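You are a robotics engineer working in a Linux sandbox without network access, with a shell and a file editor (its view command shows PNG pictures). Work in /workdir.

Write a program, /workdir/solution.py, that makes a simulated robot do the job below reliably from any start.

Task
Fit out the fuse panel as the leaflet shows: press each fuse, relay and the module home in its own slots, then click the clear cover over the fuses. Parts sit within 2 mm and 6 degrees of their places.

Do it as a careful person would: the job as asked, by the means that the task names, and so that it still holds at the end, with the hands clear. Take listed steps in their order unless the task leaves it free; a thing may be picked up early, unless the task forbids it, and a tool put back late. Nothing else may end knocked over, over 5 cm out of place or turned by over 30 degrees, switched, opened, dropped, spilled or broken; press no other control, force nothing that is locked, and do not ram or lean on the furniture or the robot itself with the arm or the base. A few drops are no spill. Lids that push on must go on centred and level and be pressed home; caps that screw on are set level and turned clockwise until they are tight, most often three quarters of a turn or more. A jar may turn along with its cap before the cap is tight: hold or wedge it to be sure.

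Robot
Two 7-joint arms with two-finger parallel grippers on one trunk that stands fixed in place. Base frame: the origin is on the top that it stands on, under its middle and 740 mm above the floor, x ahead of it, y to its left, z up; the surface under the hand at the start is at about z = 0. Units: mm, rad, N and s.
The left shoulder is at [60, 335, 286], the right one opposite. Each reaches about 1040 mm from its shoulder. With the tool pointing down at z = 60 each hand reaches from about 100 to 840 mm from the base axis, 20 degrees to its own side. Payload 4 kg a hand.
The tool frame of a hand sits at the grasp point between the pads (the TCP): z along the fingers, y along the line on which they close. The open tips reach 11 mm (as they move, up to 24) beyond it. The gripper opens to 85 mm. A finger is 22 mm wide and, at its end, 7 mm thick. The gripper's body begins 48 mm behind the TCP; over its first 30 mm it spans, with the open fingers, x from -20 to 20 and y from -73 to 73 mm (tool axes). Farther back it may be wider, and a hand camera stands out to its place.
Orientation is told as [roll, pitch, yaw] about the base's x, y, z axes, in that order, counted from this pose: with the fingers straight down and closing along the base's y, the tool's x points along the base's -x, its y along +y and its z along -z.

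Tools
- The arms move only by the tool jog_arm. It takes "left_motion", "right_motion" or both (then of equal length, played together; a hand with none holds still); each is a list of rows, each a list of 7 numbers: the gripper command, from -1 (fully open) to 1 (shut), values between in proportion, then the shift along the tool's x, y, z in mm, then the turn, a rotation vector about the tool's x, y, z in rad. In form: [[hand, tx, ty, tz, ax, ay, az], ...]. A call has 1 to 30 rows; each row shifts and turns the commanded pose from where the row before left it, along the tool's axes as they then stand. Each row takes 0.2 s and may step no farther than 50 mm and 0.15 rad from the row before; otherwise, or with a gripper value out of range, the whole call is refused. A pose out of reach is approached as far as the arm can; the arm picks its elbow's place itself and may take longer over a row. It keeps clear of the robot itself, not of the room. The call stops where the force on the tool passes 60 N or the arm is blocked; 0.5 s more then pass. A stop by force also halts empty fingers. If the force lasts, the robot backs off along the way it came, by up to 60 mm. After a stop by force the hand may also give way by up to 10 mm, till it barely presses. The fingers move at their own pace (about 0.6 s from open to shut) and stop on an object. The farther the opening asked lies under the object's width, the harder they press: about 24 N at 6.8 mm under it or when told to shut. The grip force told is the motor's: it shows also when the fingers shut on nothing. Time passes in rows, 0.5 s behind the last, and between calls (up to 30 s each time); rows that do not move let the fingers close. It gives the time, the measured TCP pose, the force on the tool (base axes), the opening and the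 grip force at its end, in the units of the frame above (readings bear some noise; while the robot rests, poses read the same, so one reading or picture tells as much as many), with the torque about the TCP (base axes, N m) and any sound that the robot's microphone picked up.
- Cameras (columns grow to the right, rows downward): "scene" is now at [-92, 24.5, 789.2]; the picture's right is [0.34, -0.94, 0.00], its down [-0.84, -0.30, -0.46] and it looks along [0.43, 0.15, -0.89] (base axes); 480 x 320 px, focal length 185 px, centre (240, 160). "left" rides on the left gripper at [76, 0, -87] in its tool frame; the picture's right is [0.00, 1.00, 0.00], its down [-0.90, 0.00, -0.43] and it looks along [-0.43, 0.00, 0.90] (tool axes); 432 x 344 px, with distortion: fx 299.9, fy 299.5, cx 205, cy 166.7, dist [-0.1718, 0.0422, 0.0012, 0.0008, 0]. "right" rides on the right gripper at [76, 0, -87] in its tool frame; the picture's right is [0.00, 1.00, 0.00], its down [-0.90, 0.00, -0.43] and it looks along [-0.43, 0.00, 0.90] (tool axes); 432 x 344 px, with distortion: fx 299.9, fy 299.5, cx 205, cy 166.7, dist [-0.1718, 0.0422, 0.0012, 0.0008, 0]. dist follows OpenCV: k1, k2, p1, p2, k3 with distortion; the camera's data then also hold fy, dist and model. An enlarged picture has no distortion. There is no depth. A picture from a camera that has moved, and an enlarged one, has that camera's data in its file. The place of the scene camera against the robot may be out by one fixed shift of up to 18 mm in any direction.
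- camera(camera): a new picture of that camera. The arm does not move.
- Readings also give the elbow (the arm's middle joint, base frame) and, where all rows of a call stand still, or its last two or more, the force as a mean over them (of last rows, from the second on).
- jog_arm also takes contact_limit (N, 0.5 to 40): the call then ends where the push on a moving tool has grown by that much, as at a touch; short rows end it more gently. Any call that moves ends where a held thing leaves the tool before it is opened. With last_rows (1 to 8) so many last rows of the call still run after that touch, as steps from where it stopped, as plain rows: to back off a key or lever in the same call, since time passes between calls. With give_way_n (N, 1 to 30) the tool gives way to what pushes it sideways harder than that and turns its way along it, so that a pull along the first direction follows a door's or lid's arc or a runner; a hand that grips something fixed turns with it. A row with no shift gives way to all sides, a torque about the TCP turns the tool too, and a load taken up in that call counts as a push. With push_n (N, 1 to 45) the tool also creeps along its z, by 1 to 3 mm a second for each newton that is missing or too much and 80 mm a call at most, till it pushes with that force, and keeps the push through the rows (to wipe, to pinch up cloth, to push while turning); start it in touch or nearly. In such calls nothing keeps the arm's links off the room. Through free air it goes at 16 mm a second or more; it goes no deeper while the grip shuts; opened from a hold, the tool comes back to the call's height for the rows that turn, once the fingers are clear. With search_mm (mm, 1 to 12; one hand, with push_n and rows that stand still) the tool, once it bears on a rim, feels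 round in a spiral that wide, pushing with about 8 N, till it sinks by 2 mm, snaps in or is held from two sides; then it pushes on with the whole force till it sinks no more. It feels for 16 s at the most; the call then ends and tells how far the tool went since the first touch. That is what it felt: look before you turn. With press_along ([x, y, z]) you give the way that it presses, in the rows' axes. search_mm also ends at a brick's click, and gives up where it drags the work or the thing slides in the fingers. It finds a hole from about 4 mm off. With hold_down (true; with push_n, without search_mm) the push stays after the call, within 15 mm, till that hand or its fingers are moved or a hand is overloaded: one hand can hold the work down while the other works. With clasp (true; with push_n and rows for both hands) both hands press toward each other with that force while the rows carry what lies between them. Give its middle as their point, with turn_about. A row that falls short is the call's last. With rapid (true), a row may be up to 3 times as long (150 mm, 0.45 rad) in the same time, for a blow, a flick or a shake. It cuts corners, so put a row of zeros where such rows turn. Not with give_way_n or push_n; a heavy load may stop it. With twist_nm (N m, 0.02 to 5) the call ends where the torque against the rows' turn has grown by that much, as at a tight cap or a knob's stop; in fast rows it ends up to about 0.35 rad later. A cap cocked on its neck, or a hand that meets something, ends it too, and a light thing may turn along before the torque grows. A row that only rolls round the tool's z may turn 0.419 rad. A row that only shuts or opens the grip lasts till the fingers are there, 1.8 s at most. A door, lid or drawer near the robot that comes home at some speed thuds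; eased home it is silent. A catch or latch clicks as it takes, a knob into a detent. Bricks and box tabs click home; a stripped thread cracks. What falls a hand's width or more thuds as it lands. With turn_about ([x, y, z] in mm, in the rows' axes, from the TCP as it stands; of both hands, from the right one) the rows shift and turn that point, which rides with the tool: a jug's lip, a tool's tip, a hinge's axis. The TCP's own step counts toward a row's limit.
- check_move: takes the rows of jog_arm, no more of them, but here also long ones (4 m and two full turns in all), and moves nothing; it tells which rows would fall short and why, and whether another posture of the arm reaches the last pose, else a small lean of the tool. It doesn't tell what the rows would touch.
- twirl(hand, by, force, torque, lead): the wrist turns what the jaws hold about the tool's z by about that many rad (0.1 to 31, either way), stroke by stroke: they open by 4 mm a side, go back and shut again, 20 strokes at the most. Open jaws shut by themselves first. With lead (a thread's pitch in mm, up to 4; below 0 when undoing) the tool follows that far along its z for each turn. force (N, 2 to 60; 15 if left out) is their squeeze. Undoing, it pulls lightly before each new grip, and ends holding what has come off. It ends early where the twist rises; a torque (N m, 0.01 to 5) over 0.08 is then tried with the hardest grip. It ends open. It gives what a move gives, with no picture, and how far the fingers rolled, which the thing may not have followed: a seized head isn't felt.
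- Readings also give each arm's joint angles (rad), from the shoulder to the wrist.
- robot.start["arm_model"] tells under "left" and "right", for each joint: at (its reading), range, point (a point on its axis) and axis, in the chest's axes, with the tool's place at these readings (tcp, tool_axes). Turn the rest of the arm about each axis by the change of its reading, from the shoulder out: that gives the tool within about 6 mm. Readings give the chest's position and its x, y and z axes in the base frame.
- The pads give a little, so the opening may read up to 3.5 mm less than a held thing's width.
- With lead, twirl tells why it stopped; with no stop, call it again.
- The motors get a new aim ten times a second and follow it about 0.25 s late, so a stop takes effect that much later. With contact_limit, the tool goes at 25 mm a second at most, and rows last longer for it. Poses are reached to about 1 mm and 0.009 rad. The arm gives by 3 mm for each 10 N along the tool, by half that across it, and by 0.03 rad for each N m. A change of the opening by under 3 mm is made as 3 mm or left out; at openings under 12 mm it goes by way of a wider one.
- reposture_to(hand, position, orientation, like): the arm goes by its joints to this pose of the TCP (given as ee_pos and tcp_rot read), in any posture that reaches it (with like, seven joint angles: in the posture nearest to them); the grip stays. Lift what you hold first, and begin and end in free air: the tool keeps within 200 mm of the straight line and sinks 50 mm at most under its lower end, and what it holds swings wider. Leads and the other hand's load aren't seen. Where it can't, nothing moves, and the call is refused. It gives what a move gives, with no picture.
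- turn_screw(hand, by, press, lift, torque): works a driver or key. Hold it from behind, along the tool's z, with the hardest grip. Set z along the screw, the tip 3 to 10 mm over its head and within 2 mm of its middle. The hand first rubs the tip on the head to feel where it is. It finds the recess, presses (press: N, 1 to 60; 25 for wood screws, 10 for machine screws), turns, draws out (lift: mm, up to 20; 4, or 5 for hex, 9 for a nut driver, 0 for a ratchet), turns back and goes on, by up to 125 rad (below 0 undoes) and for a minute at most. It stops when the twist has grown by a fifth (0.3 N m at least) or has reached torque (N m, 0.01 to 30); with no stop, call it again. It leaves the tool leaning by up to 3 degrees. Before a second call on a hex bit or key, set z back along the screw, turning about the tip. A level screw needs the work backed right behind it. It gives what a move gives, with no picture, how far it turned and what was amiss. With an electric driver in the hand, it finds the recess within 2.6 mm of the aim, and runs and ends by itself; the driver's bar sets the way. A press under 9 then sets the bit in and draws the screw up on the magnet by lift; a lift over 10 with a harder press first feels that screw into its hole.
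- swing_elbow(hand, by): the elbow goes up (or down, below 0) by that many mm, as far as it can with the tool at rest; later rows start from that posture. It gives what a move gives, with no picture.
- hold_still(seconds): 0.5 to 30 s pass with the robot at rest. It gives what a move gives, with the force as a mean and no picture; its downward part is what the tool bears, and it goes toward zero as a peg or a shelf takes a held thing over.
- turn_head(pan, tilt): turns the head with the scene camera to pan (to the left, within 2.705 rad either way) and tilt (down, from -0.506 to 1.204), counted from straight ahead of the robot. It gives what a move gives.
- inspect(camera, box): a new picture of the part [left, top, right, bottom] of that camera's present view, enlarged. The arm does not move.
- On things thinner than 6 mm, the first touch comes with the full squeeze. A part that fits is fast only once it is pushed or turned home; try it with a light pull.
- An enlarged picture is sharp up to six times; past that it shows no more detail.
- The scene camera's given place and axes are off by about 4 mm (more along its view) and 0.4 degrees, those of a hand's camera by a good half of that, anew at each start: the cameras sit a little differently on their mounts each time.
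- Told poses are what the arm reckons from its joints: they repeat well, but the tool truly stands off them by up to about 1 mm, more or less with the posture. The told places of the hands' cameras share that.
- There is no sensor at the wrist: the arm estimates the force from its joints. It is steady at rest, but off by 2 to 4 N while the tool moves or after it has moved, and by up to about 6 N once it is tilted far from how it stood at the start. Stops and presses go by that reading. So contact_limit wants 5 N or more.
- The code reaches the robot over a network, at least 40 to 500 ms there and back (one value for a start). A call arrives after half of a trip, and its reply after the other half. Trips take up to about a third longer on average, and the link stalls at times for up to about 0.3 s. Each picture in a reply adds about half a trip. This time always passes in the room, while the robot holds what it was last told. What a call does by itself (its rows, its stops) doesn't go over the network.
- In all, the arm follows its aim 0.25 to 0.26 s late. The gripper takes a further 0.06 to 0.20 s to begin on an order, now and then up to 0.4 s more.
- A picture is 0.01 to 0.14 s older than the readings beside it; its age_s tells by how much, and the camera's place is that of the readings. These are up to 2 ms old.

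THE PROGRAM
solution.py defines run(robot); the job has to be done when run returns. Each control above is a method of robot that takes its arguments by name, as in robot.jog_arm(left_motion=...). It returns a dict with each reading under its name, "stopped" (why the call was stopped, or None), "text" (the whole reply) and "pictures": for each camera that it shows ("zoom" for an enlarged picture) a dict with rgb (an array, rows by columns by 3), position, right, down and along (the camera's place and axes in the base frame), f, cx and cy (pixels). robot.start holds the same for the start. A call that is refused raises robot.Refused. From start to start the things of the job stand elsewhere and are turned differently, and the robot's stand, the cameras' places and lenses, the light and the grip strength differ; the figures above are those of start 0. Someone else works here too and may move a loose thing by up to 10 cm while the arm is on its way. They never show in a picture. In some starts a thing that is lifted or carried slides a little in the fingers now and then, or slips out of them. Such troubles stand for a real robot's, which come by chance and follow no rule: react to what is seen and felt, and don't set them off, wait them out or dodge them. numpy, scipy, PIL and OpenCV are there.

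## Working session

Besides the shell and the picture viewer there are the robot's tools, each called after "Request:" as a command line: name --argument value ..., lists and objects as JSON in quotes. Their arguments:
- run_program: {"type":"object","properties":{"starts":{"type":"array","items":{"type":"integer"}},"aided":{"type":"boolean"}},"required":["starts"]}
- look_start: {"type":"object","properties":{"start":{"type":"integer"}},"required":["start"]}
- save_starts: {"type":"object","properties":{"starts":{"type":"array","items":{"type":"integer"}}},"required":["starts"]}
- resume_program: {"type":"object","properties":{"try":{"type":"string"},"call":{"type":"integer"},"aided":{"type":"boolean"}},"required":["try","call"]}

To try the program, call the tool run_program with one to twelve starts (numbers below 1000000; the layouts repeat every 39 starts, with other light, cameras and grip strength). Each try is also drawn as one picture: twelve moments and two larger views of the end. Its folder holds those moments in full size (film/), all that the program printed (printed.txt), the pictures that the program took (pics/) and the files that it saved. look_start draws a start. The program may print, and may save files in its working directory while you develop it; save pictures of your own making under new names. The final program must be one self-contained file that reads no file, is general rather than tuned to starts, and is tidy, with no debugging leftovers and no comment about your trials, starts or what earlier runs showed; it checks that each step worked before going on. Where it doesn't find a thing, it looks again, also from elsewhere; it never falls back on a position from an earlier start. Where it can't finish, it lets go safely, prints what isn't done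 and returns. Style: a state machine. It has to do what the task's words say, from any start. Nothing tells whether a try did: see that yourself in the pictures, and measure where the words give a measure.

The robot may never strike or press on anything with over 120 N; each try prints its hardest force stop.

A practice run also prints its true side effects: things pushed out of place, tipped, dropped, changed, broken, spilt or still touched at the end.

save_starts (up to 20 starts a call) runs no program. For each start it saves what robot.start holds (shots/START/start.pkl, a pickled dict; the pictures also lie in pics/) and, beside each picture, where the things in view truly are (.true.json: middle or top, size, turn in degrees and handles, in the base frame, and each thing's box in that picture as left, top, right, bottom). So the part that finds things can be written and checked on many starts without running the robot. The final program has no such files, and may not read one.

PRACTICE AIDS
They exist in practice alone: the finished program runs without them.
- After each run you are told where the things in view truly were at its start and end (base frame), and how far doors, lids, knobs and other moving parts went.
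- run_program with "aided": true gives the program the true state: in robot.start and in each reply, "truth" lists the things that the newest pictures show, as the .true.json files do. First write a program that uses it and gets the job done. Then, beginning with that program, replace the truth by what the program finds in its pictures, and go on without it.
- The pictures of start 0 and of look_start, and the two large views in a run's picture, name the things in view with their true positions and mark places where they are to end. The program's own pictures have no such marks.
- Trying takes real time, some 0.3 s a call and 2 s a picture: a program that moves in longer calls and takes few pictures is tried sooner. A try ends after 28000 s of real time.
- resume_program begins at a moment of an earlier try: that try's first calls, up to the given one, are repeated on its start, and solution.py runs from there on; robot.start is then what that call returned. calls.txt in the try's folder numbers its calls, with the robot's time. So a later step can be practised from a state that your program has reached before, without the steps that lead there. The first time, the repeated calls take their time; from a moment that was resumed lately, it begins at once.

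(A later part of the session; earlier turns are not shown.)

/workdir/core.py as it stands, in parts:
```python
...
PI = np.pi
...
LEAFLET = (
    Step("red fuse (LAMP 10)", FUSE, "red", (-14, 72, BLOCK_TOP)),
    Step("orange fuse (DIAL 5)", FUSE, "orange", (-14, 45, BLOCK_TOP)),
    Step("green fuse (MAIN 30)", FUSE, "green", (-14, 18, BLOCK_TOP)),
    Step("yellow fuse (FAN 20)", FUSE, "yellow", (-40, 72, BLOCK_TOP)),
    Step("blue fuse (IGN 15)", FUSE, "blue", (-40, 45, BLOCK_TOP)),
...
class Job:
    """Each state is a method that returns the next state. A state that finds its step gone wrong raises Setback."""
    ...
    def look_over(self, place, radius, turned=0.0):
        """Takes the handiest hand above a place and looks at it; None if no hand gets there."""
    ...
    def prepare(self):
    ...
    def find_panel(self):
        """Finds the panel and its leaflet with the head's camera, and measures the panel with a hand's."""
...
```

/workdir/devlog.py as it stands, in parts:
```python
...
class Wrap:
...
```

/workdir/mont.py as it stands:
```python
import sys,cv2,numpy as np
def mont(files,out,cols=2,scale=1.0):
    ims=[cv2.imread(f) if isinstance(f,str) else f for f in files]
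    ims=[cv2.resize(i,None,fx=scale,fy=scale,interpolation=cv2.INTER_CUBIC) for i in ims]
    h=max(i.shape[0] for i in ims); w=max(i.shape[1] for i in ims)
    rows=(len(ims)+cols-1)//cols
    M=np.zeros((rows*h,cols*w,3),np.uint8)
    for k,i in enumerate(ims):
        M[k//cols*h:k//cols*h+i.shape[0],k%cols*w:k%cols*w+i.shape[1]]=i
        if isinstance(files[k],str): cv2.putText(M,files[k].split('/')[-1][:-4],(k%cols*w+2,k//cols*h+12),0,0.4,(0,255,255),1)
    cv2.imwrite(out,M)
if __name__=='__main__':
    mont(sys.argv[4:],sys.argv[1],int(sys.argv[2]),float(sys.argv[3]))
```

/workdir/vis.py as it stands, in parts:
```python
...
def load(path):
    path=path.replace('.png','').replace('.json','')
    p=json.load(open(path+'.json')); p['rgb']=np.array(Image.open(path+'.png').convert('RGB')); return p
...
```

```bash
cd /workdir && cat src/50_hand.py && cat vis.py devlog.py dev_resume.py dev_main.py near.py fake.py
```

```text
# --------------------------------------------------------------------------------------------------------- one hand

WRIST_LENGTH, ARM_LENGTH = 309.5, 722.0
JOINT_STIFFNESS = np.array([1.2e6] * 4 + [3e5] * 3)


class Setback(Exception):
    """A step did not work; the state machine decides how to go on."""


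class Hand:
    """One arm with its gripper and camera."""

    def __init__(self, robot, readings, name):
        self.robot, self.readings, self.name = robot, readings, name
        self.side = 1 if name == "left" else -1
        self.shoulder = np.array([60.0, 335.0 * self.side, 286.0])
        self.lens = robot.start["pictures"][name]
        self.mount = CAMERA_MOUNT
        self.asked_opening = 85.0
        self.sighted = None
        self.heard = []
        self.rest = pointing_down(self.shoulder + (250, 230 * self.side, 60), 0.7 * self.side)

    @property
    def pose(self):
        """The tool's pose. A picture's camera data tell it more exactly than the readings do."""
        if self.sighted is not None:
            return self.sighted
        axes = Rotation.from_euler("xyz", self.readings[self.name + "_tcp_rot"]).as_matrix()
        return pose(self.readings[self.name + "_ee_pos"], axes * (-1, 1, -1))

    @property
    def joints(self):
        return np.array(self.readings[self.name + "_joint angles"])

    @property
    def opening(self):
        return self.readings[self.name + "_grip_width"]

    @property
    def shape(self):
        return hand_shape(round(self.opening, 1))

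    @property
    def looks(self):
        return pad_shape(round(self.opening, 1))

    @property
    def is_holding(self):
        return self.asked_opening == 0 and self.opening > 2.5

    @property
    def snapped(self):
        return self.heard[-1:] in (["snap"], ["click"])

    @property
    def give(self):
        """How far, and which way, the tool yields to each newton that pushes it up."""
        model, bent, joints = self.robot.start["arm_model"][self.name], np.eye(4), []
        for angle, at, point, axis in zip(self.joints, model["at"], np.array(model["point"]), model["axis"]):
            joints.append((apply(bent, point), bent[:3, :3] @ axis))
            bent = bent @ pose(point) @ turn(axis, angle - at) @ pose(-point)
        levers = np.array([np.cross(axis, apply(bent, model["tcp"]) - point) for point, axis in joints])
        return levers.T @ (levers[:, 2] / JOINT_STIFFNESS) + 0.16 * (Z + self.pose[2, 2] * self.pose[:3, 2])

    def motion(self, rows):
        grip = 1 - 2 * self.asked_opening / 85
        return {self.name + "_motion": [[grip] + [float(value) for value in row] for row in rows]}

    def jog(self, rows, **options):
        """Plays the rows and tells why they were stopped, if they were."""
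        for first in range(0, len(rows), 30):
            reply = self.robot.jog_arm(**self.motion(rows[first:first + 30]), **options)
            self.readings.update(reply)
            self.sighted = None
            self.heard += re.findall(r"snap|click|pop", "".join(re.findall(r"heard:.*", reply["text"])))
            if reply["stopped"]:
                return reply["stopped"]
        return None

    def grip(self, opening):
        self.asked_opening = float(np.clip(opening, 0, 85))
        self.jog([np.zeros(6)])

    def move(self, *goals, pace=45.0, **options):
        """Goes through the poses on straight lines, `pace` mm a row at most."""
        return self.jog(rows_through(subdivided([self.pose, *goals], pace)), **options)

    def set_down(self):
        """Lowers what the hand holds till it touches, and lets go."""
        self.move(shift(z=-self.pose[2, 3]) @ self.pose, pace=2.5, contact_limit=6)
        self.grip(self.opening + 12)
        self.move(self.pose @ shift(z=-45), pace=10)

    def press(self, home, stall, forces):
        """Pushes the tool down to `home` against a resistance that begins `stall` mm above it, with one force after
        the other till something snaps, and eases off. The arm's give is made up for, so that the push is straight."""
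        give, aim = self.give, self.pose
        path = [shift(z=stall) @ home, pose(Z * stall - give * 12) @ home]
        for force in forces:
            path.append(pose(-give * force) @ home)
            stopped = self.jog(rows_through(subdivided([aim, *path], 3.0)))
            if stopped:
                raise Setback(f"the push was stopped ({stopped})")
            aim, path = path[-1], []
            log("push", force, vec(inverse(home) @ self.pose)[:3] * (1, 1, -1), self.force, self.heard)
            if self.snapped:
                break
        self.jog(rows_through([aim, self.pose]))

    def bearings(self, tool):
        """A pose told as the wrist's distance and heading from the shoulder, the TCP's height, the turn of the
        wrist and the lean of the tool. Paths that are straight in these keep the joints within their ranges."""
        wrist = apply(tool, -WRIST_LENGTH * Z) - self.shoulder
        lean = unit(np.cross(-Z, tool[:3, 2])) * np.arccos(np.clip(-tool[2, 2], -1, 1))
        roll = wrap(heading_of((turn(lean, -1) @ tool)[:3, 0]) - heading_of(wrist))
        return np.r_[length(wrist[:2]), heading_of(wrist), tool[2, 3], roll, lean]

    def pose_at(self, bearings):
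        distance, heading, height, roll = bearings[:4]
        tool = turn(bearings[4:], 1) @ pointing_down((0, 0, 0), heading + roll)
        place = self.shoulder + distance * toward(heading) + WRIST_LENGTH * tool[:3, 2]
        return pose((place[0], place[1], height)) @ tool

    def route(self, goal, height):
        """The poses of a way that rises to the height, swings round the shoulder and comes down to the goal."""
        start, end = self.bearings(self.pose), self.bearings(goal)
        wound = -self.side * self.joints[6]
        start[3] = wound + wrap(start[3] - wound)
        if abs(end[3] - start[3]) > PI and abs(end[3]) > 3.0:
            end[3] = start[3] + wrap(end[3] - start[3])
        for bearings in (start, end):
            bearings[2] = max(bearings[2], height)
            rise = apply(self.pose_at(bearings), -WRIST_LENGTH * Z)[2] - self.shoulder[2]
            bearings[0] = min(bearings[0], np.sqrt(ARM_LENGTH ** 2 - rise ** 2))
        count = 1 + int(length((end - start) * (0.01, 4, 0, 1.5, 2, 2, 2)))
        return [self.pose_at(start + (end - start) * k / count) for k in range(count + 1)] + [goal]

    def travel(self, route):
        goal = route[-1]
        stopped = self.move(*route)
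        if not stopped and not self.is_at(goal):
            stopped = self.move(goal)
        if stopped or not self.is_at(goal):
            raise Setback(f"the {self.name} hand did not get where it was sent ({stopped})")

    def untwist(self):
        """Brings the arm back to its usual posture, elbow up and wrist bent down, while the tool stays where it is."""
        if self.joints[5] < 0 or np.abs(wrap(self.joints[[2, 4]])).max() > 1.2:
            log("untwist", self.name, self.joints)
            start = self.robot.start[self.name + "_joint angles"]
            like = [float(angle) for angle in (self.joints[0], start[1], 0, start[3], 0, start[5], 0)]
            self.readings.update(self.robot.reposture_to(
                hand=self.name, position=list(self.readings[self.name + "_ee_pos"]),
                orientation=list(self.readings[self.name + "_tcp_rot"]), like=like))
            self.sighted = None
            log("untwisted", self.joints)

    def is_at(self, goal):
        distance, angle = apart(self.pose, goal)
        return distance < 4 and angle < 0.04

    def spans(self, tool, margin=0.0):
        """Whether the arm's length suits a pose."""
        return 250 + margin < length(apply(tool, -WRIST_LENGTH * Z) - self.shoulder) < ARM_LENGTH - margin

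    def strain(self, tool):
        """How near a pose takes the arm to being stretched out or folded up (0 to 1)."""
        return abs(length(apply(tool, -WRIST_LENGTH * Z) - self.shoulder) - 470) / 250

    def reaches(self, route):
        """Whether the arm can go through these poses."""
        try:
            rows = rows_through([self.pose, *route])
            return "fall short" not in self.robot.check_move(**self.motion(rows))["text"]
        except self.robot.Refused:
            return False

    def picture(self, point, radius):
        """An enlarged picture of a ball round a point that is given in the tool's frame."""
        local = apply(inverse(self.mount), point)
        slope = local[:2] / max(local[2], 1)
        spread = min(slope @ slope, 2.0)
        bend = self.lens.get("dist", (0, 0))
        middle = (self.lens["cx"], self.lens["cy"]) + self.lens["f"] * slope * (
            1 + bend[0] * spread + bend[1] * spread ** 2)
        picture = enlarged(self.robot, self.name, middle, self.lens["f"] * radius / max(local[2], 1))
        self.sighted = told_camera(picture) @ inverse(CAMERA_MOUNT)
        return picture

    def locate(self):
        """Learns the tool's exact pose from the data that come with a picture."""
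        self.picture((0, 0, 0), 20)

    def look(self, point, radius, blockers=()):
        """A view of a ball round a point, in the base frame."""
        picture = self.picture(apply(inverse(self.pose), point), radius)
        return View(picture, self.pose @ self.mount, [(self.looks, self.pose), *blockers])

    def look_in_hand(self, point, radius):
        """The same in the tool's frame."""
        return View(self.picture(point, radius), self.mount, [(self.looks, np.eye(4))])

    def calibrate(self):
        """Finds how the camera really sits on the gripper from pictures of the finger pads."""
        count = 0
        for opening in (60, 45, 85):
            self.grip(opening)
            view = View(self.picture((6, 0, 4), opening / 2 + 10), self.mount)
            guesses = [pose(self.mount[:3, 2] * depth) for depth in (-6, -3, 0, 3, 6)]
            fit = search(self.looks, [view], guesses, 2 if count else 8,
                         (4, 4, 4, 0.001, 0.001, 0.003), slide=self.mount[:3, 2])[0]
            if fit.score > 0.55:
                count += 1
                self.mount = turn(rotvec(fit.pose), -1 / count) @ pose(-fit.pose[:3, 3] / count) @ self.mount
        return count > 1


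def told_camera(picture):
    return frame(picture["position"], picture["right"], picture["along"])


def enlarged(robot, camera, middle, half_height):
    size = np.array(robot.start["pictures"][camera]["rgb"].shape[1::-1])
    half = size / size[1] * np.clip(half_height, size[1] / 12, size[1] / 2)
    middle = np.clip(middle, half, size - half)
    box = [int(round(edge)) for edge in np.r_[middle - half, middle + half]]
    return robot.inspect(camera=camera, box=box)["pictures"]["zoom"]


def subdivided(poses, pace):
    """The poses with enough others between them that each step makes a row."""
    steps = [poses[0]]
    for end in poses[1:]:
        start = steps[-1]
        twist, way = rotvec(start[:3, :3].T @ end[:3, :3]), end[:3, 3] - start[:3, 3]
        count = int(np.ceil(max(length(way) / pace, length(twist) / 0.145) - 1e-4))
        steps += [pose(way * k / count) @ start @ turn(twist, k / count) for k in range(1, count + 1)]
    return steps if len(steps) > 1 else steps * 2


def rows_through(poses):
    steps = [inverse(start) @ end for start, end in zip(poses, poses[1:])]
    return [np.r_[step[:3, 3], rotvec(step)] for step in steps]
from core import *
import pickle
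from mont import mont
np.set_printoptions(precision=2,suppress=True,linewidth=200)
def told(p): return frame(p['position'],p['right'],p['along'])
def overlay(view,items,scale=1.5,text=''):
    im=cv2.resize(view.rgb[...,::-1],None,fx=scale,fy=scale,interpolation=cv2.INTER_CUBIC)
    for shape,w in items:
        P,px,n,wt,k=view.edges_of(shape,w)
        for p,q,ww in zip(px,n,wt):
            c=(p+.5)*scale-.5; t=np.array([q[1],-q[0]])*1.5
            cv2.line(im,tuple(np.round((c-t)*16).astype(int)),tuple(np.round((c+t)*16).astype(int)),(0,255,0) if ww>.4 else (255,0,255),1,cv2.LINE_AA,4)
    cv2.putText(im,text,(3,14),0,.45,(0,255,255),1)
    return im
def bundle(make,par,free,views,poses,spread,iters=4,reach=1.0,verbose=True):
    """dims + per-view pose; make(par)->Shape"""
    par=dict(par); priors=list(poses); poses=list(poses)
    for it in range(iters):
        S=make(par); Sd=[make({**par,k:par[k]+1e-3}) for k in free]
        nf=len(free); H=np.eye(nf)/3.**2; g=np.zeros(nf); sc=[]
        for i,v in enumerate(views):
            f=refine(S,[v],poses[i],spread,reach,priors[i]); poses[i]=w=f.pose; sc.append(f.score)
            P,px,n,wt,_=v.edges_of(S,w); size=v.pixel_size(P).mean(); span=max(3,reach*(1 if it<iters-2 else .4)/size)
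            off,st=v.find_edges(px,n,span)
            pl=unit(np.column_stack([n,-((px+off[:,None]*n-v.centre)*n).sum(1)/v.focal]))@v.camera[:3,:3].T
            r=((P-v.eye)*pl).sum(1); W=wt*st/(1+(r/(.5*span*size))**2)**2/max(.1,size)**2
            L=apply(inverse(w),P); idx=((L[:,None]-S.samples[None,:,:3])**2).sum(2).argmin(1)
            J=np.column_stack([(((s.samples[idx,:3]-S.samples[idx,:3])*1e3@w[:3,:3].T)*pl).sum(1) if len(s.samples)==len(S.samples) else 0*r for s in Sd])
            Jp=np.hstack([pl,np.cross(P-apply(w,S.middle),pl)])
            A=Jp.T*W@Jp+np.diag(1/np.array(spread)**2); B=Jp.T*W@J
            strayed=np.r_[apply(w,S.middle)-apply(priors[i],S.middle),rotvec(w[:3,:3]@priors[i][:3,:3].T)]
            H+=J.T*W@J-B.T@np.linalg.solve(A,B); g+=J.T@(W*r)-B.T@np.linalg.solve(A,Jp.T@(W*r)+strayed/np.array(spread)**2)
        d=-np.linalg.solve(H,g)
        for k,x in zip(free,d): par[k]+=x
    if verbose: print({k:(round(float(par[k]),2),round(float(s),2)) for k,s in zip(free,np.sqrt(np.diag(np.linalg.inv(H))))},np.round(sc,2))
    return par,poses
import json
from PIL import Image
def load(path):
    path=path.replace('.png','').replace('.json','')
    p=json.load(open(path+'.json')); p['rgb']=np.array(Image.open(path+'.png').convert('RGB')); return p
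def vec(M): return np.r_[M[:3,3],np.degrees(rotvec(M))]
def views(run):
    """the noted views of a run: dicts with i,text,view,shape,pose"""
    import core,glob
    d=glob.glob('/workdir/runs/'+run)[0]; f=open(d+'/views.pkl','rb'); out=[]
    while True:
        try: out.append(pickle.load(f))
        except EOFError: break
    for o in out: o['dir']=d
    return out
def view_of(o):
    import core
    return View(load(pic_of(o)),o['camera'],[(eval(n.replace('STAND','FEET'),vars(core)),w) for n,w in o['blockers']])

_TH={}
def pic_of(o):
    import glob,os
    d=o['dir']; th=lambda f: cv2.resize(cv2.imread(f),(27,21),interpolation=cv2.INTER_AREA)[2:].astype(np.int16)
    if d not in _TH:
        c=d+'/thumbs.pkl'
        if not os.path.exists(c):
            F=sorted(glob.glob(d+'/pics/*zoom.png')); pickle.dump((F,np.array([th(f) for f in F])),open(c,'wb'))
        _TH[d]=pickle.load(open(c,'rb'))
    F,T=_TH[d]; return F[np.abs(T-th(f"{d}/n{o['i']:03d}.jpg")).mean((1,2,3)).argmin()]
"""dev logging: Wrap(robot), note(), log()"""
import core,pickle,numpy as np,cv2,time,traceback
from vis import overlay,mont,vec
class Wrap:
    def __init__(s,r): s.r=r; s.start=r.start; s.Refused=r.Refused; s.n=0; s.last=None; s.truth={}; s.see(r.start); ROB.append(s)
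    def see(s,r):
        for t in r.get('truth') or []:
            k=t['name']
            if k=='black relay':
                o=[n for n in s.truth if n.startswith(k)]
                near=[n for n in o if np.hypot(*np.subtract(s.truth[n]['centre'],t['centre'])[:2])<20]
                k=near[0] if near else k+str(len(o))
            s.truth[k]=t
    def __getattr__(s,k):
        f=getattr(s.r,k)
        def g(**kw):
            r=f(**kw); s.n+=1; s.last=r
            if r['pictures']: s.see(r)
            for p in r['pictures'].values(): p['rgb']=np.ascontiguousarray(p['rgb']); PICS.append((s.n+1,p['rgb'])); del PICS[:-12]
            if k=='jog_arm':
                t=r['text']; extra=[l for l in t.split('\n') if not l.startswith(('left','right','time_s','chest','head'))]
                if extra: log('   >',' | '.join(extra)[:260])
            return r
        return g
PICS=[]; DUMP=open('views.pkl','wb'); SH=[]; ROB=[]; LOG=open('log.txt','w'); VIEWS=[]
def log(*a):
    a=[round(float(x),2) if isinstance(x,(float,np.floating)) else x for x in a]
    print(f'[{ROB[0].n}]' if ROB else '',*a,file=LOG,flush=True)
def note(text,fit,view,shape,ref=None):
    log(text,f'#{len(SH)} s={fit.score:.2f} k={fit.key_score:.2f}',vec(fit.pose) if ref is None else vec(core.inverse(ref)@fit.pose))
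    n=[n for n,r in PICS if r is view.rgb]
    pickle.dump(dict(i=len(SH),text=text,pic=n[0] if n else None,camera=view.camera,blockers=[(name_of(b),w) for b,w in view.blockers],shape=name_of(shape),pose=fit.pose),DUMP); DUMP.flush()
    SH.append(overlay(view,[(shape,fit.pose)],1.0,f'{len(SH)} {text} {fit.score:.2f}'))
    cv2.imwrite(f'n{len(SH)-1:03d}.jpg',SH[-1],[1,88]); SH[-1]=None
def name_of(b):
    for k,v in vars(core).items():
        if v is b: return k
        if isinstance(v,core.Kind) and v.shape is b: return k+'.shape'
    return 'hand_shape(%.1f)'%max(0,2*np.abs(b.corners[:,1]).min())
def show(view,items,text=''):
    SH.append(overlay(view,items,1.0,f'{len(SH)} {text}')); cv2.imwrite(f'n{len(SH)-1:03d}.jpg',SH[-1],[1,88])
core.log,core.note,core.vec,core.show=log,note,vec,show
core.print=lambda t: print(t) if t.startswith(('Not done','The fuse')) else None
core.Hand.force=property(lambda s: np.array(s.readings[s.name+"_ft_force"],float))
import sys,os,pickle; sys.path.insert(0,'/workdir')
import core,devlog
SHOT,DONE,UPTO=157,[0,1,2],4
def run(robot):
    st=dict(pickle.load(open(f'/workdir/shots/{SHOT}/start.pkl','rb'))); first=dict(st)
    w=devlog.Wrap(robot); w.start=st
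    j=core.Job(w); j.readings.update({k:v for k,v in robot.start.items() if k!='pictures'})
    j.bench.fitted=[core.LEAFLET[i] for i in DONE]
    for s in core.LEAFLET[UPTO:]: j.rounds[s]=99
    j.run()
import sys,os; sys.path.insert(0,'/workdir')
import core,devlog
def run(robot): core.run(devlog.Wrap(robot))
"""near.py RUN x y z first_pic n [maxoff]: zoom pics that look at a place"""
import sys,json,glob,re,numpy as np,cv2
from mont import mont
run=sys.argv[1]; P=np.array(list(map(float,sys.argv[2:5]))); first,n=int(sys.argv[5]),int(sys.argv[6])
out=[];seen=[]
for f in sorted(glob.glob(f'runs/{run}/pics/*zoom.json'),key=lambda f:int(re.findall(r'(\d+)_zoom',f)[0])):
    k=int(re.findall(r'(\d+)_zoom',f)[0])
    if k<first: continue
    p=json.load(open(f)); d=P-p['position']; z=d@p['along']
    if z<10: continue
    u,v=p['cx']+p['f']*(d@p['right'])/z,p['cy']+p['f']*(d@p['down'])/z
    r=55*p['f']/z
    if r*.8<u<432-r*.8 and r*.6<v<344-r*.6 and r>70 and all(np.linalg.norm(np.subtract(p['position'],s))>25 for s in seen):
        seen.append(p['position']); out.append(f.replace('json','png'))
        if len(out)>=n: break
print(*out)
import pickle,core,numpy as np
from core import *
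from vis import vec
core.log=lambda *a:None; core.note=lambda *a:None; core.vec=vec
class Fake:
    class Refused(Exception): pass
    def __init__(s,n=2): s.start=pickle.load(open(f'/workdir/shots/{n}/start.pkl','rb'))
    def check_move(s,**k): return {'text':''}
def job(px,py,n=2):
    j=Job(Fake(n)); j.bench.panel=shift(px,py); j.bench.sheet=shift(px+236,py)
    for h in j.hands: h.sighted=h.rest; j.readings[h.name+'_joint angles']=[0]*7
    return j
```

```bash
cd /workdir && for s in 431 448 452; do echo == $s; grep -n "fuse cover" runs/060_start$s/log.txt | head -3; ls runs/060_start$s | head -8; done; cat lg.sh
```

```text
== 431
531:[821] ===== fuse cover
539:[833] SETBACK fuse cover show the left hand did not get where it was sent (stopped in row 14 (left hand): the held thing left the tool; the commanded pose is now the measured one)
542:[835] ===== fuse cover
calls.txt
film
film.png
log.txt
n000.jpg
n001.jpg
n002.jpg
n003.jpg
== 448
609:[1046] ===== fuse cover
631:[1085] SETBACK fuse cover plug the left hand did not get where it was sent (stopped in row 17 (left hand): the held thing left the tool; the commanded pose is now the measured one)
634:[1087] ===== fuse cover
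calls.txt
film
film.png
log.txt
n000.jpg
n001.jpg
n002.jpg
n003.jpg
== 452
486:[753] ===== fuse cover
503:[783] SETBACK fuse cover show the left hand did not get where it was sent (stopped in row 8 (left hand): the held thing left the tool; the commanded pose is now the measured one)
506:[785] ===== fuse cover
calls.txt
film
film.png
log.txt
n000.jpg
n001.jpg
n002.jpg
n003.jpg
#!/bin/bash
# lg.sh run from to [extra-exclude]
awk -v a=${2:-0} -v b=${3:-999999} '{n=substr($1,2)+0; if(n>=a&&n<=b)print}' runs/$1/log.txt | grep -v -E "^\[[0-9]*\] (--|no )|force on the tool changed|> heard${4:+|$4}" | sed -e 's/  */ /g; s/\[ /[/g' | cut -c1-170
```

```bash
cd /workdir && for s in "431 821 1000" "448 1085 1250" "452 783 950"; do set -- $s; echo == $1; awk -v a=$2 -v b=$3 '{n=substr($1,2)+0; if(n>=a&&n<=b)print}' runs/060_start$1/log.txt | grep -E "cover|above|grasp|SETBACK" | sed -e 's/  */ /g; s/\[ /[/g' | cut -c1-150 | head -22; done; python mont.py v/a.png 3 1 $(python near.py 060_start431 210 423 36 836 3) $(python near.py 060_start448 241 178 46 1088 3) $(python near.py 060_start452 287 123 69 786 3)
```

```text
== 431
[821] ===== fuse cover
[822] grasp left plug 1.2 8.0 20.0 0.24
[825] above #200 s=0.88 k=0.81 [0.49 -0.64 -0.11 -0.01 -0.43 0.22]
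[833] SETBACK fuse cover show the left hand did not get where it was sent (stopped in row 14 (left hand): the held thing left the tool; the commanded 
[833] -- recover
[835] ===== fuse cover
[839] no cover yellow [39.6 0.34 148. ] p=0.01 [191. 492. 20.] #201 s=0.18 k=0.01 [189.52 491.1 -0.06 0.75 -3.35 -177.87]
[840] no cover grey [225. 0.12 68. ] p=-0.04 [248. 408. 26.] #202 s=0.40 k=0.17 [252.13 410.12 12.51 -0.17 -4.32 0.64]
[850] no cover grey [42.86 0.11 127. ] p=0.12 [225. 424. 42.] #206 s=0.43 k=0.46 [225.73 418.45 25.52 -17.19 14. 91.03]
[851] no cover grey [38.82 0.33 153. ] p=0.01 [194. 492. 21.] #207 s=0.18 k=0.01 [191.78 490.88 -0.22 5.57 -4.34 -177.24]
[852] no cover grey [4.29 0.2 69. ] p=-0.06 [301. 429. 31.] #208 s=0.58 k=0.71 [301.2 423.37 43.98 -119.03 124.51 23.49]
[853] no cover grey [4. 0.23 66. ] p=-0.06 [297. 430. 31.] #209 s=0.43 k=0.73 [296.02 424.23 43.29 -119.14 124.66 17.83]
[860] no cover yellow [39.6 0.34 149. ] p=0.01 [188. 491. 19.] #213 s=0.12 k=0.00 [186.53 491.23 -0.05 2.37 -1.12 178.78]
[861] no cover grey [4.62 0.17 78. ] p=-0.10 [299. 427. 30.] #214 s=0.51 k=0.72 [297.94 420.85 42.75 -115.68 120.44 22.05]
[865] no cover grey [225. 0.12 66. ] p=-0.04 [248. 408. 25.] #215 s=0.41 k=0.17 [251.1 409.6 11.28 -0.28 -3.94 0.67]
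[875] no cover grey [37.5 0.36 132. ] p=-0.08 [313. 488. 21.] #216 s=0.32 k=0.33 [312.91 482.52 0.46 -5.22 -5.96 -89.22]
[879] no cover grey [214.84 0.12 125. ] p=0.04 [209. 428. 35.] #217 s=0.44 k=0.37 [213.23 427.28 12.79 -2.98 -9.84 93.28]
[880] no cover grey [214.29 0.13 162. ] p=-0.00 [80. 345. 19.] #218 s=0.13 k=0.00 [79.86 343.69 -0.41 -3.09 0.97 179.55]
[884] no cover grey [6.49 0.33 112. ] p=-0.16 [297. 223. 24.] #219 s=0.27 k=0.36 [295.5 221.95 6.51 3.63 6.95 90.55]
[891] no cover grey [226.67 0.12 78. ] p=-0.06 [284. 284. 23.] #220 s=0.30 k=0.44 [282.96 284.25 4.75 0.52 -1.63 178.96]
[892] no cover grey [212.73 0.17 66. ] p=0.00 [291. 357. 23.] #221 s=0.27 k=0.37 [290.75 358.2 3.46 -7.81 -1.17 164.28]
[899] no cover grey [60. 0.07 107.5 ] p=-0.08 [63. 298. 21.] #222 s=0.14 k=0.00 [60.54 300.8 -1.17 -2.87 3.69 -91.5 ]
== 448
[1085] SETBACK fuse cover plug the left hand did not get where it was sent (stopped in row 17 (left hand): the held thing left the tool; the commanded
[1085] -- recover
[1087] ===== fuse cover
[1091] no cover grey [324. 0.03 160. ] p=-0.02 [92. 323. 19.] #230 s=0.15 k=0.15 [90.91 325.21 0.16 2.37 2.41 -131.73]
[1101] no cover grey [226.15 0.06 204. ] p=0.00 [103. 330. 46.] #234 s=0.22 k=0.44 [83.79 331.15 45.56 75.15 72.24 70.13]
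[1102] no cover grey [221.14 0.17 101. ] p=-0.04 [241. 178. 46.] #235 s=0.66 k=0.57 [243.34 179.08 28.47 -10.91 -5.67 177.77]
[1103] no cover grey [216.92 0.13 101. ] p=0.03 [241. 180. 45.] #236 s=0.62 k=0.46 [243.97 180.64 29.78 3.42 -7.19 -1.62]
[1104] no cover yellow [39.64 0.37 151. ] p=0.07 [249. 320. 31.] #237 s=0.54 k=0.01 [249.59 320.98 12.66 -3.76 -3.49 178.72]
[1109] no cover grey [220. 0.2 92. ] p=-0.00 [237. 185. 40.] #239 s=0.40 k=0.40 [240.67 184.24 25.1 10.31 -4.59 -175.95]
[1110] no cover grey [222.35 0.18 93. ] p=-0.08 [242. 178. 47.] #240 s=0.59 k=0.52 [246.02 179.47 32.4 -11.21 -8.57 176.17]
[1111] no cover grey [32.31 0.27 97. ] p=-0.21 [297. 242. 36.] #241 s=0.47 k=0.65 [295.63 254.32 19.04 31.63 29.1 -86.01]
[1112] no cover grey [39.05 0.4 156. ] p=0.00 [270. 337. 31.] #242 s=0.27 k=0.03 [268.96 336.78 12.33 -5.24 -1.24 -87.75]
[1113] no cover grey [220. 0.06 199. ] p=-0.02 [111. 334. 46.] #243 s=0.21 k=0.41 [104.02 318.68 45.65 7.12 130.2 109.96]
[1114] no cover grey [38.82 0.33 102. ] p=-0.01 [303. 250. 32.] #244 s=0.42 k=0.56 [302.53 267.33 31.64 68.57 69.14 -69.49]
[1118] no cover grey [280. 0.03 174. ] p=-0.01 [95. 322. 23.] #245 s=0.11 k=0.12 [90.77 327.91 0.36 6.62 6.65 -137.46]
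[1122] no cover grey [215.29 0.19 91. ] p=-0.02 [257. 149. 41.] #246 s=0.24 k=0.01 [257.59 147.3 20.53 -2.9 -8.54 1.07]
[1123] no cover grey [216.67 0.19 94. ] p=-0.01 [237. 185. 39.] #247 s=0.40 k=0.39 [240.83 184.02 25.05 10.26 -5.97 -175.13]
[1130] no cover grey [211.76 0.26 131. ] p=-0.01 [244. 181. 42.] #248 s=0.46 k=0.17 [244.3 180.83 26.98 -5.73 -0.87 178.32]
[1131] no cover None [210. 0.03 121. ] p=0.00 [55. 322. 21.] #249 s=0.15 k=0.00 [53.94 323.29 2.43 -2.33 3.59 -68.44]
[1132] no cover grey [53.21 0.2 130. ] p=-0.11 [247. 230. 41.] #250 s=0.46 k=0.41 [247.09 231.05 21.93 0.05 2.38 -89.04]
[1133] no cover grey [39.13 0.29 158. ] p=-0.04 [202. 345. 18.] #251 s=0.02 k=0.17 [201.53 345.01 0.17 -0.1 -0.03 -178.25]
[1137] FOUND cover grey [220.8 0.38 66. ] p=0.16 [331. 199. 52.] #252 s=0.59 k=0.39 [333.02 199.04 34.98 0.49 -6.96 -0.8 ]
== 452
[783] SETBACK fuse cover show the left hand did not get where it was sent (stopped in row 8 (left hand): the held thing left the tool; the commanded p
[783] -- recover
[785] ===== fuse cover
[795] no cover grey [37.71 0.33 213. ] p=-0.00 [308. 22. 44.] #193 s=0.53 k=0.45 [308.36 4.52 45.92 -71.59 74.51 68.35]
[796] no cover grey [210. 0.08 119. ] p=-0.09 [245. 60. 30.] #194 s=0.48 k=0.67 [245.51 77.7 32.73 72.95 69.3 -65.37]
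[797] no cover grey [37.39 0.33 210. ] p=-0.00 [309. 22. 45.] #195 s=0.53 k=0.45 [308.45 4.56 46.08 -71.52 74.54 68.42]
[798] no cover grey [211.58 0.09 100.5 ] p=-0.08 [315. 211. 23.] #196 s=0.60 k=0.00 [313.45 215.63 35.48 2.32 -177.62 6.99]
[799] no cover grey [37.94 0.33 203. ] p=-0.00 [300. 22. 45.] #197 s=0.53 k=0.40 [299.85 4.66 46.7 -72.15 73.65 67.61]
[804] no cover grey [4.62 0.16 83. ] p=-0.03 [295. 46. 19.] #199 s=0.71 k=0.15 [294.51 53.78 33.16 114.26 115.61 -25.43]
[805] no cover grey [39.17 0.34 211. ] p=-0.01 [115. 9. 19.] #200 s=0.11 k=0.00 [114.21 9.57 -0.23 0.59 -2. -90.66]
[806] no cover grey [9.47 0.2 93. ] p=-0.03 [273. 42. 42.] #201 s=0.43 k=0.47 [270.4 49.47 29.51 34. -14.02 87.64]
[807] no cover grey [34.47 0.37 126. ] p=-0.10 [297. 10. 40.] #202 s=0.47 k=0.63 [295.97 -6.49 38.75 -73.49 73.27 66.01]
[820] no cover grey [37.94 0.36 189. ] p=-0.03 [352. -24. 20.] #203 s=0.33 k=0.32 [349.71 -23.62 -2.44 -6.49 -0.91 178.99]
[821] no cover grey [210. 0.14 83. ] p=-0.04 [315. 84. 25.] #204 s=0.55 k=0.02 [314.72 85.36 6.32 -7.59 -2.9 178.25]
[825] no cover red [9.43 0.42 83. ] p=-0.01 [303. 221. 23.] #205 s=0.60 k=0.27 [296.23 224.07 -0.02 8.31 -3.38 90.21]
[832] no cover grey [216. 0.07 71. ] p=-0.04 [235. 190. 38.] #206 s=0.63 k=0.51 [236.7 190.62 17.3 -0.81 -2.61 -0.61]
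[833] no cover orange [37.88 0.42 212. ] p=-0.01 [209. 357. 18.] #207 s=0.05 k=0.19 [209.08 357.42 -0.11 -1.52 -0.33 -164.59]
[837] no cover orange [37.97 0.44 181. ] p=0.05 [376. -63. 24.] #208 s=0.27 k=0.26 [379.46 -63.56 7.89 16.98 2.76 -179.03]
[847] no cover grey [225. 0.04 107. ] p=-0.13 [562. 322. 18.] #209 s=0.37 k=0.01 [561.89 321.87 -0.25 -0.51 -0.4 -0.97]
[853] no cover grey [220. 0.03 138. ] p=-0.00 [78. -311. 18.] #210 s=0.20 k=0.00 [78.42 -311.05 -0.22 0.23 -0.27 -179.55]
[854] no cover grey [36.16 0.36 202. ] p=-0.01 [205. -73. 19.] #211 s=0.26 k=0.46 [205.45 -73.29 -1.11 3.44 0.32 179.89]
[868] no cover grey [32.61 0.17 134. ] p=-0.02 [73. -349. 18.] #212 s=0.29 k=0.00 [71.61 -348.89 -1. 0.46 0.42 85.39]
```

View /workdir/v/a.png

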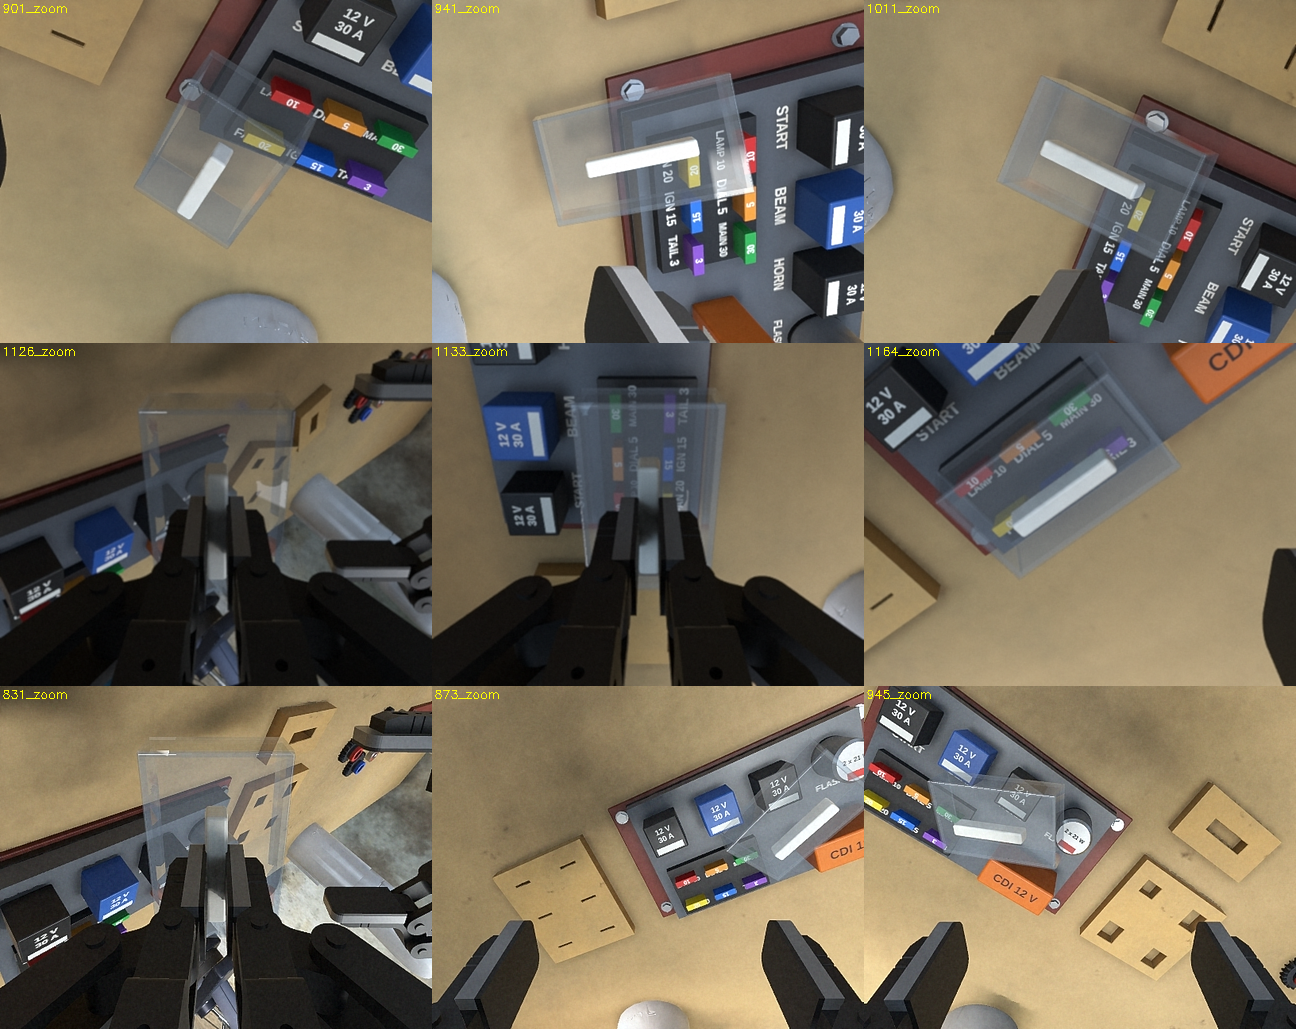

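```bash
cd /workdir && ls shots | tr '\n' ' '; echo; python - <<'E'
import json,glob
f=sorted(glob.glob('shots/2/pics/*scene.true.json'))[0]
t=json.load(open(f))
t=t if isinstance(t,list) else t.get('things',t)
for x in t:
    if 'cover' in x['name']: print(x)
E
sed -n 820,826p runs/060_start431/calls.txt | cut -c1-200; nproc
```

```text
0 1 10 11 118 12 13 14 15 157 16 17 18 19 2 24 26 3 369 4 5 6 65 7 8 9 92 
820 1276.1 s jog_arm
821 1277.2 s jog_arm
822 1277.5 s check_move
823 1282.1 s jog_arm
824 1283.8 s jog_arm
825 1284.0 s inspect
826 1285.3 s jog_arm
2
```

Request:
save_starts --starts '[431,448,452]'

```text
shots/431: start.pkl, pics/000_scene.true.json, pics/000_right.true.json, pics/000_left.true.json
shots/448: start.pkl, pics/000_scene.true.json, pics/000_right.true.json, pics/000_left.true.json
shots/452: start.pkl, pics/000_scene.true.json, pics/000_right.true.json, pics/000_left.true.json
```

```bash
cd /workdir && python - <<'E'
import json,glob
for f in sorted(glob.glob('shots/431/pics/*.true.json')):
    t=json.load(open(f))
    if isinstance(t,dict): print(t.keys()); t=[v for v in t.values() if isinstance(v,list)][0]
    for x in t:
        if 'cover' in x['name'] or 'lid' in x['name']: print(f,x)
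E
grep -n "cover" runs/060_start431/log.txt | tail -1 | cut -c1-300; grep -n "END" runs/060_start4{30,34}/log.txt
```

```text
dict_keys(['time_s', 'things'])
dict_keys(['time_s', 'things'])
dict_keys(['time_s', 'things'])
2003:[3207] END ['fuse cover'] 3929.5 [('fuse cover', 36.0)]
runs/060_start430/log.txt:450:[723] END [] 1099.6 [('fuse cover', 61.0)]
runs/060_start434/log.txt:627:[968] END [] 1335.5 [('fuse cover', 62.0)]
```

```bash
cd /workdir && python - <<'E'
import json,glob
for f in sorted(glob.glob('shots/4*/pics/*scene.true.json')):
    t=json.load(open(f))['things']
    for x in t:
        if 'cover' in json.dumps(x): print(f,x)
print([x.get('name') for x in t])
E
```

```text
shots/4/pics/000_scene.true.json {'name': 'fuse cover', 'centre': [350.0, 193.0, 18.0], 'size': [88.0, 56.0, 35.0], 'yaw': 73.0, 'tilt': 0, 'foot_top_z': [0.0, 35.0], 'box': [204, 101, 232, 124]}
shots/448/pics/000_scene.true.json {'name': 'fuse cover', 'centre': [447.0, 342.0, 18.0], 'size': [88.0, 56.0, 35.0], 'yaw': 81.0, 'tilt': 0, 'foot_top_z': [0.0, 35.0], 'box': [158, 100, 183, 118]}
shots/452/pics/000_scene.true.json {'name': 'fuse cover', 'centre': [402.0, 309.0, 18.0], 'size': [88.0, 56.0, 35.0], 'yaw': -82.0, 'tilt': 0, 'foot_top_z': [0.0, 35.0], 'box': [188, 94, 214, 111]}
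['orange fuse', 'yellow fuse', 'black relay', 'blue relay', 'black relay', 'flasher relay', 'ignition module', 'fuse cover', 'ignition holder', 'relay holder', 'fuse panel leaflet', 'fuse holder', 'red banded input gear', 'input shaft', 'yellow banded input gear', 'blue banded input gear']
```

```bash
cd /workdir
cat > dev_views.py <<'E'
import sys,os,pickle; sys.path.insert(0,'/workdir')
import core,devlog,numpy as np
from core import *
SHOT,AT=431,(210,423,0)
def run(robot):
    st=dict(pickle.load(open(f'/workdir/shots/{SHOT}/start.pkl','rb')))
    w=devlog.Wrap(robot); w.start=st
    j=core.Job(w); j.readings.update({k:v for k,v in robot.start.items() if k!='pictures'})
    j.bench.fitted=list(core.LEAFLET[:11]); j.prepare(); j.find_panel()
    out=[]
    for off in ((30,-40,0),(-60,60,0)):
      for turned in (0,PI/2,-PI/2,PI):
        place=np.array(AT,float)+off
        h,v=j.look_over(place,150,turned)
        if h: out.append(dict(place=place,turned=turned,rgb=v.rgb,f=v.focal,cx=v.centre[0]+.5,cy=v.centre[1]+.5,camera=v.camera,tool=h.pose,opening=h.opening))
    pickle.dump(dict(views=out,panel=j.bench.panel,sheet=j.bench.sheet,truth=w.truth),open('mv.pkl','wb'))
E
cp dev_views.py solution.py
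```

```text
(no output)
```

Request:
resume_program --try "060_start431" --call 835 --aided true

```text
start 431: the program ran to its end; ended at 1362 s after 46 calls; force stops 0; side effects: none; picture: runs/062_start431/film.png
truly, at the start (base frame, mm): green fuse middle [369.0, 376.0, 2.0], turned -158.0 degrees; yellow fuse middle [357.0, 438.0, 2.0], turned 82.0 degrees; blue fuse middle [455.0, 449.0, 2.0], turned 116.0 degrees; black relay middle [279.0, 25.0, 14.0], turned 12.0 degrees; blue relay middle [395.0, 300.0, 14.0], turned -153.0 degrees; black relay middle [208.0, 0.0, 14.0], turned -164.0 degrees; flasher relay middle [142.0, 123.0, 15.0], turned 160.0 degrees; ignition module middle [451.0, 167.0, 12.0], turned 99.0 degrees; input shaft middle [442.0, -125.0, 59.0], turned -90.0 degrees; fuse holder middle [268.0, 533.0, 7.0], turned -90.0 degrees; red banded input gear middle [312.0, -52.0, 10.0], turned -90.0 degrees; output shaft middle [442.0, -179.0, 59.0], turned -90.0 degrees; yellow banded input gear middle [357.0, -117.0, 10.0], turned -90.0 degrees; ignition holder middle [377.0, 148.0, 7.0], turned -90.0 degrees; relay holder middle [264.0, 138.0, 7.0], turned -90.0 degrees; shaft block middle [442.0, -152.0, 12.0], turned -90.0 degrees
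truly, at the end (base frame, mm): red fuse middle [260.0, 410.0, 32.0], turned 90.0 degrees; orange fuse middle [260.0, 383.0, 32.0], turned 90.0 degrees; green fuse middle [260.0, 356.0, 32.0], turned 90.0 degrees; yellow fuse middle [234.0, 410.0, 32.0], turned 90.0 degrees; blue fuse middle [234.0, 383.0, 32.0], turned 90.0 degrees; purple fuse middle [234.0, 356.0, 32.0], turned -90.0 degrees; black relay middle [307.0, 410.0, 30.0], turned -90.0 degrees; blue relay middle [307.0, 364.0, 30.0], turned -90.0 degrees; black relay middle [307.0, 318.0, 30.0], turned -90.0 degrees; flasher relay middle [307.0, 268.0, 34.0], turned -90.0 degrees; ignition module middle [249.0, 282.0, 39.0], turned -90.0 degrees; fuse cover middle [210.0, 423.0, 36.0], turned 5.0 degrees; fuse holder middle [268.0, 533.0, 7.0], turned -90.0 degrees; yellow banded output gear middle [272.0, -612.0, 10.0], turned -90.0 degrees; blue banded output gear middle [267.0, -507.0, 10.0], turned -90.0 degrees; white banded output gear middle [372.0, -517.0, 10.0], turned -90.0 degrees
```

```bash
cd /workdir && sed -i 's/^SHOT,AT=.*/SHOT,AT=448,(241,178,0)/' solution.py
```

```text
(no output)
```

Request:
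resume_program --try "060_start448" --call 1087 --aided true

```text
start 448: the program crashed; ended at 1482 s after 74 calls; force stops 0; side effects: unit rack was pushed out of place; picture: runs/063_start448/film.png
truly, at the start (base frame, mm): orange fuse middle [387.0, 252.0, 2.0], turned 45.0 degrees; green fuse middle [374.0, 150.0, 2.0], turned -173.0 degrees; yellow fuse middle [282.0, 409.0, 2.0], turned 93.0 degrees; blue fuse middle [455.0, 57.0, 2.0], turned -4.0 degrees; purple fuse middle [222.0, 21.0, 6.0], turned -175.0 degrees; black relay middle [401.0, 96.0, 14.0], turned -167.0 degrees; blue relay middle [109.0, 52.0, 14.0], turned 64.0 degrees; black relay middle [427.0, 155.0, 14.0], turned 22.0 degrees; flasher relay middle [453.0, -22.0, 15.0], turned 114.0 degrees; ignition module middle [418.0, -153.0, 12.0], turned 47.0 degrees; fuse cover middle [447.0, 342.0, 18.0], turned 81.0 degrees; ignition holder middle [377.0, -52.0, 7.0], turned -90.0 degrees; relay holder middle [264.0, -62.0, 7.0], turned -90.0 degrees; fuse panel leaflet middle [597.0, 148.0, 133.0], turned -90.0 degrees; fuse holder middle [268.0, 333.0, 7.0], turned -90.0 degrees; red banded input gear middle [312.0, -252.0, 10.0], turned -90.0 degrees
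truly, at the end (base frame, mm): orange fuse middle [260.0, 183.0, 32.0], turned 90.0 degrees; yellow fuse middle [234.0, 210.0, 32.0], turned 90.0 degrees; black relay middle [307.0, 118.0, 30.0], turned -90.0 degrees; blue relay middle [307.0, 164.0, 30.0], turned -90.0 degrees; black relay middle [307.0, 210.0, 30.0], turned -90.0 degrees; flasher relay middle [307.0, 68.0, 34.0], turned -91.0 degrees; ignition module middle [249.0, 82.0, 39.0], turned -90.0 degrees; fuse cover middle [241.0, 178.0, 46.0], turned -92.0 degrees; output shaft middle [442.0, -379.0, 59.0], turned -90.0 degrees; blue banded output gear middle [267.0, -707.0, 10.0], turned -90.0 degrees; large knurled nut middle [432.0, -467.0, 8.0], turned 180.0 degrees; white banded output gear middle [372.0, -717.0, 10.0], turned -90.0 degrees; ball bearing middle [347.0, -397.0, 5.0], turned -90.0 degrees; ball bearing middle [272.0, -397.0, 5.0], turned -90.0 degrees; input shaft middle [442.0, -325.0, 59.0], turned -90.0 degrees; gearbox leaflet middle [630.0, -542.0, 133.0], turned -90.0 degrees
Traceback (most recent call last):
  File "solution.py", line 9, in run
    j.bench.fitted=list(core.LEAFLET[:11]); j.prepare(); j.find_panel()
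                                                         ~~~~~~~~~~~~^^
  File "/workdir/core.py", line 1435, in find_panel
    raise Setback("the panel and its leaflet are not to be seen")
core.Setback: the panel and its leaflet are not to be seen
```

```bash
cd /workdir && sed -i 's/^SHOT,AT=.*/SHOT,AT=452,(287,123,0)/' solution.py
```

```text
(no output)
```

Request:
resume_program --try "060_start452" --call 785 --aided true

```text
start 452: the program crashed; ended at 1188 s after 73 calls; force stops 0; side effects: none; picture: runs/064_start452/film.png
truly, at the start (base frame, mm): orange fuse middle [375.0, 405.0, 2.0], turned -147.0 degrees; yellow fuse middle [376.0, 21.0, 2.0], turned 144.0 degrees; black relay middle [341.0, -158.0, 14.0], turned -171.0 degrees; blue relay middle [86.0, 25.0, 14.0], turned -82.0 degrees; black relay middle [405.0, 89.0, 14.0], turned 92.0 degrees; flasher relay middle [396.0, 174.0, 15.0], turned 10.0 degrees; ignition module middle [465.0, 209.0, 12.0], turned -110.0 degrees; fuse cover middle [402.0, 309.0, 18.0], turned -82.0 degrees; ignition holder middle [377.0, -52.0, 7.0], turned -90.0 degrees; relay holder middle [264.0, -62.0, 7.0], turned -90.0 degrees; fuse panel leaflet middle [626.0, 130.0, 133.0], turned -91.0 degrees; fuse holder middle [268.0, 333.0, 7.0], turned -90.0 degrees; red banded input gear middle [312.0, -252.0, 10.0], turned -90.0 degrees; input shaft middle [442.0, -325.0, 59.0], turned -90.0 degrees; yellow banded input gear middle [357.0, -317.0, 10.0], turned -90.0 degrees; blue banded input gear middle [267.0, -322.0, 10.0], turned -90.0 degrees
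truly, at the end (base frame, mm): orange fuse middle [260.0, 183.0, 32.0], turned 90.0 degrees; black relay middle [307.0, 118.0, 30.0], turned -90.0 degrees; blue relay middle [307.0, 164.0, 30.0], turned -90.0 degrees; black relay middle [307.0, 210.0, 30.0], turned -90.0 degrees; flasher relay middle [307.0, 68.0, 34.0], turned -91.0 degrees; ignition module middle [249.0, 82.0, 39.0], turned -90.0 degrees; fuse cover middle [288.0, 120.0, 69.0], turned -58.0 degrees; output shaft middle [442.0, -379.0, 59.0], turned -90.0 degrees; blue banded output gear middle [267.0, -707.0, 10.0], turned -90.0 degrees; large knurled nut middle [432.0, -467.0, 8.0], turned 180.0 degrees; white banded output gear middle [372.0, -717.0, 10.0], turned -90.0 degrees; ball bearing middle [347.0, -397.0, 5.0], turned -90.0 degrees; ball bearing middle [272.0, -397.0, 5.0], turned -90.0 degrees; input shaft middle [442.0, -325.0, 59.0], turned -90.0 degrees; gearbox leaflet middle [630.0, -542.0, 133.0], turned -90.0 degrees; bearing plate middle [462.0, -736.0, 6.0], turned -90.0 degrees
Traceback (most recent call last):
  File "solution.py", line 9, in run
    j.bench.fitted=list(core.LEAFLET[:11]); j.prepare(); j.find_panel()
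                                                         ~~~~~~~~~~~~^^
  File "/workdir/core.py", line 1435, in find_panel
    raise Setback("the panel and its leaflet are not to be seen")
core.Setback: the panel and its leaflet are not to be seen
```

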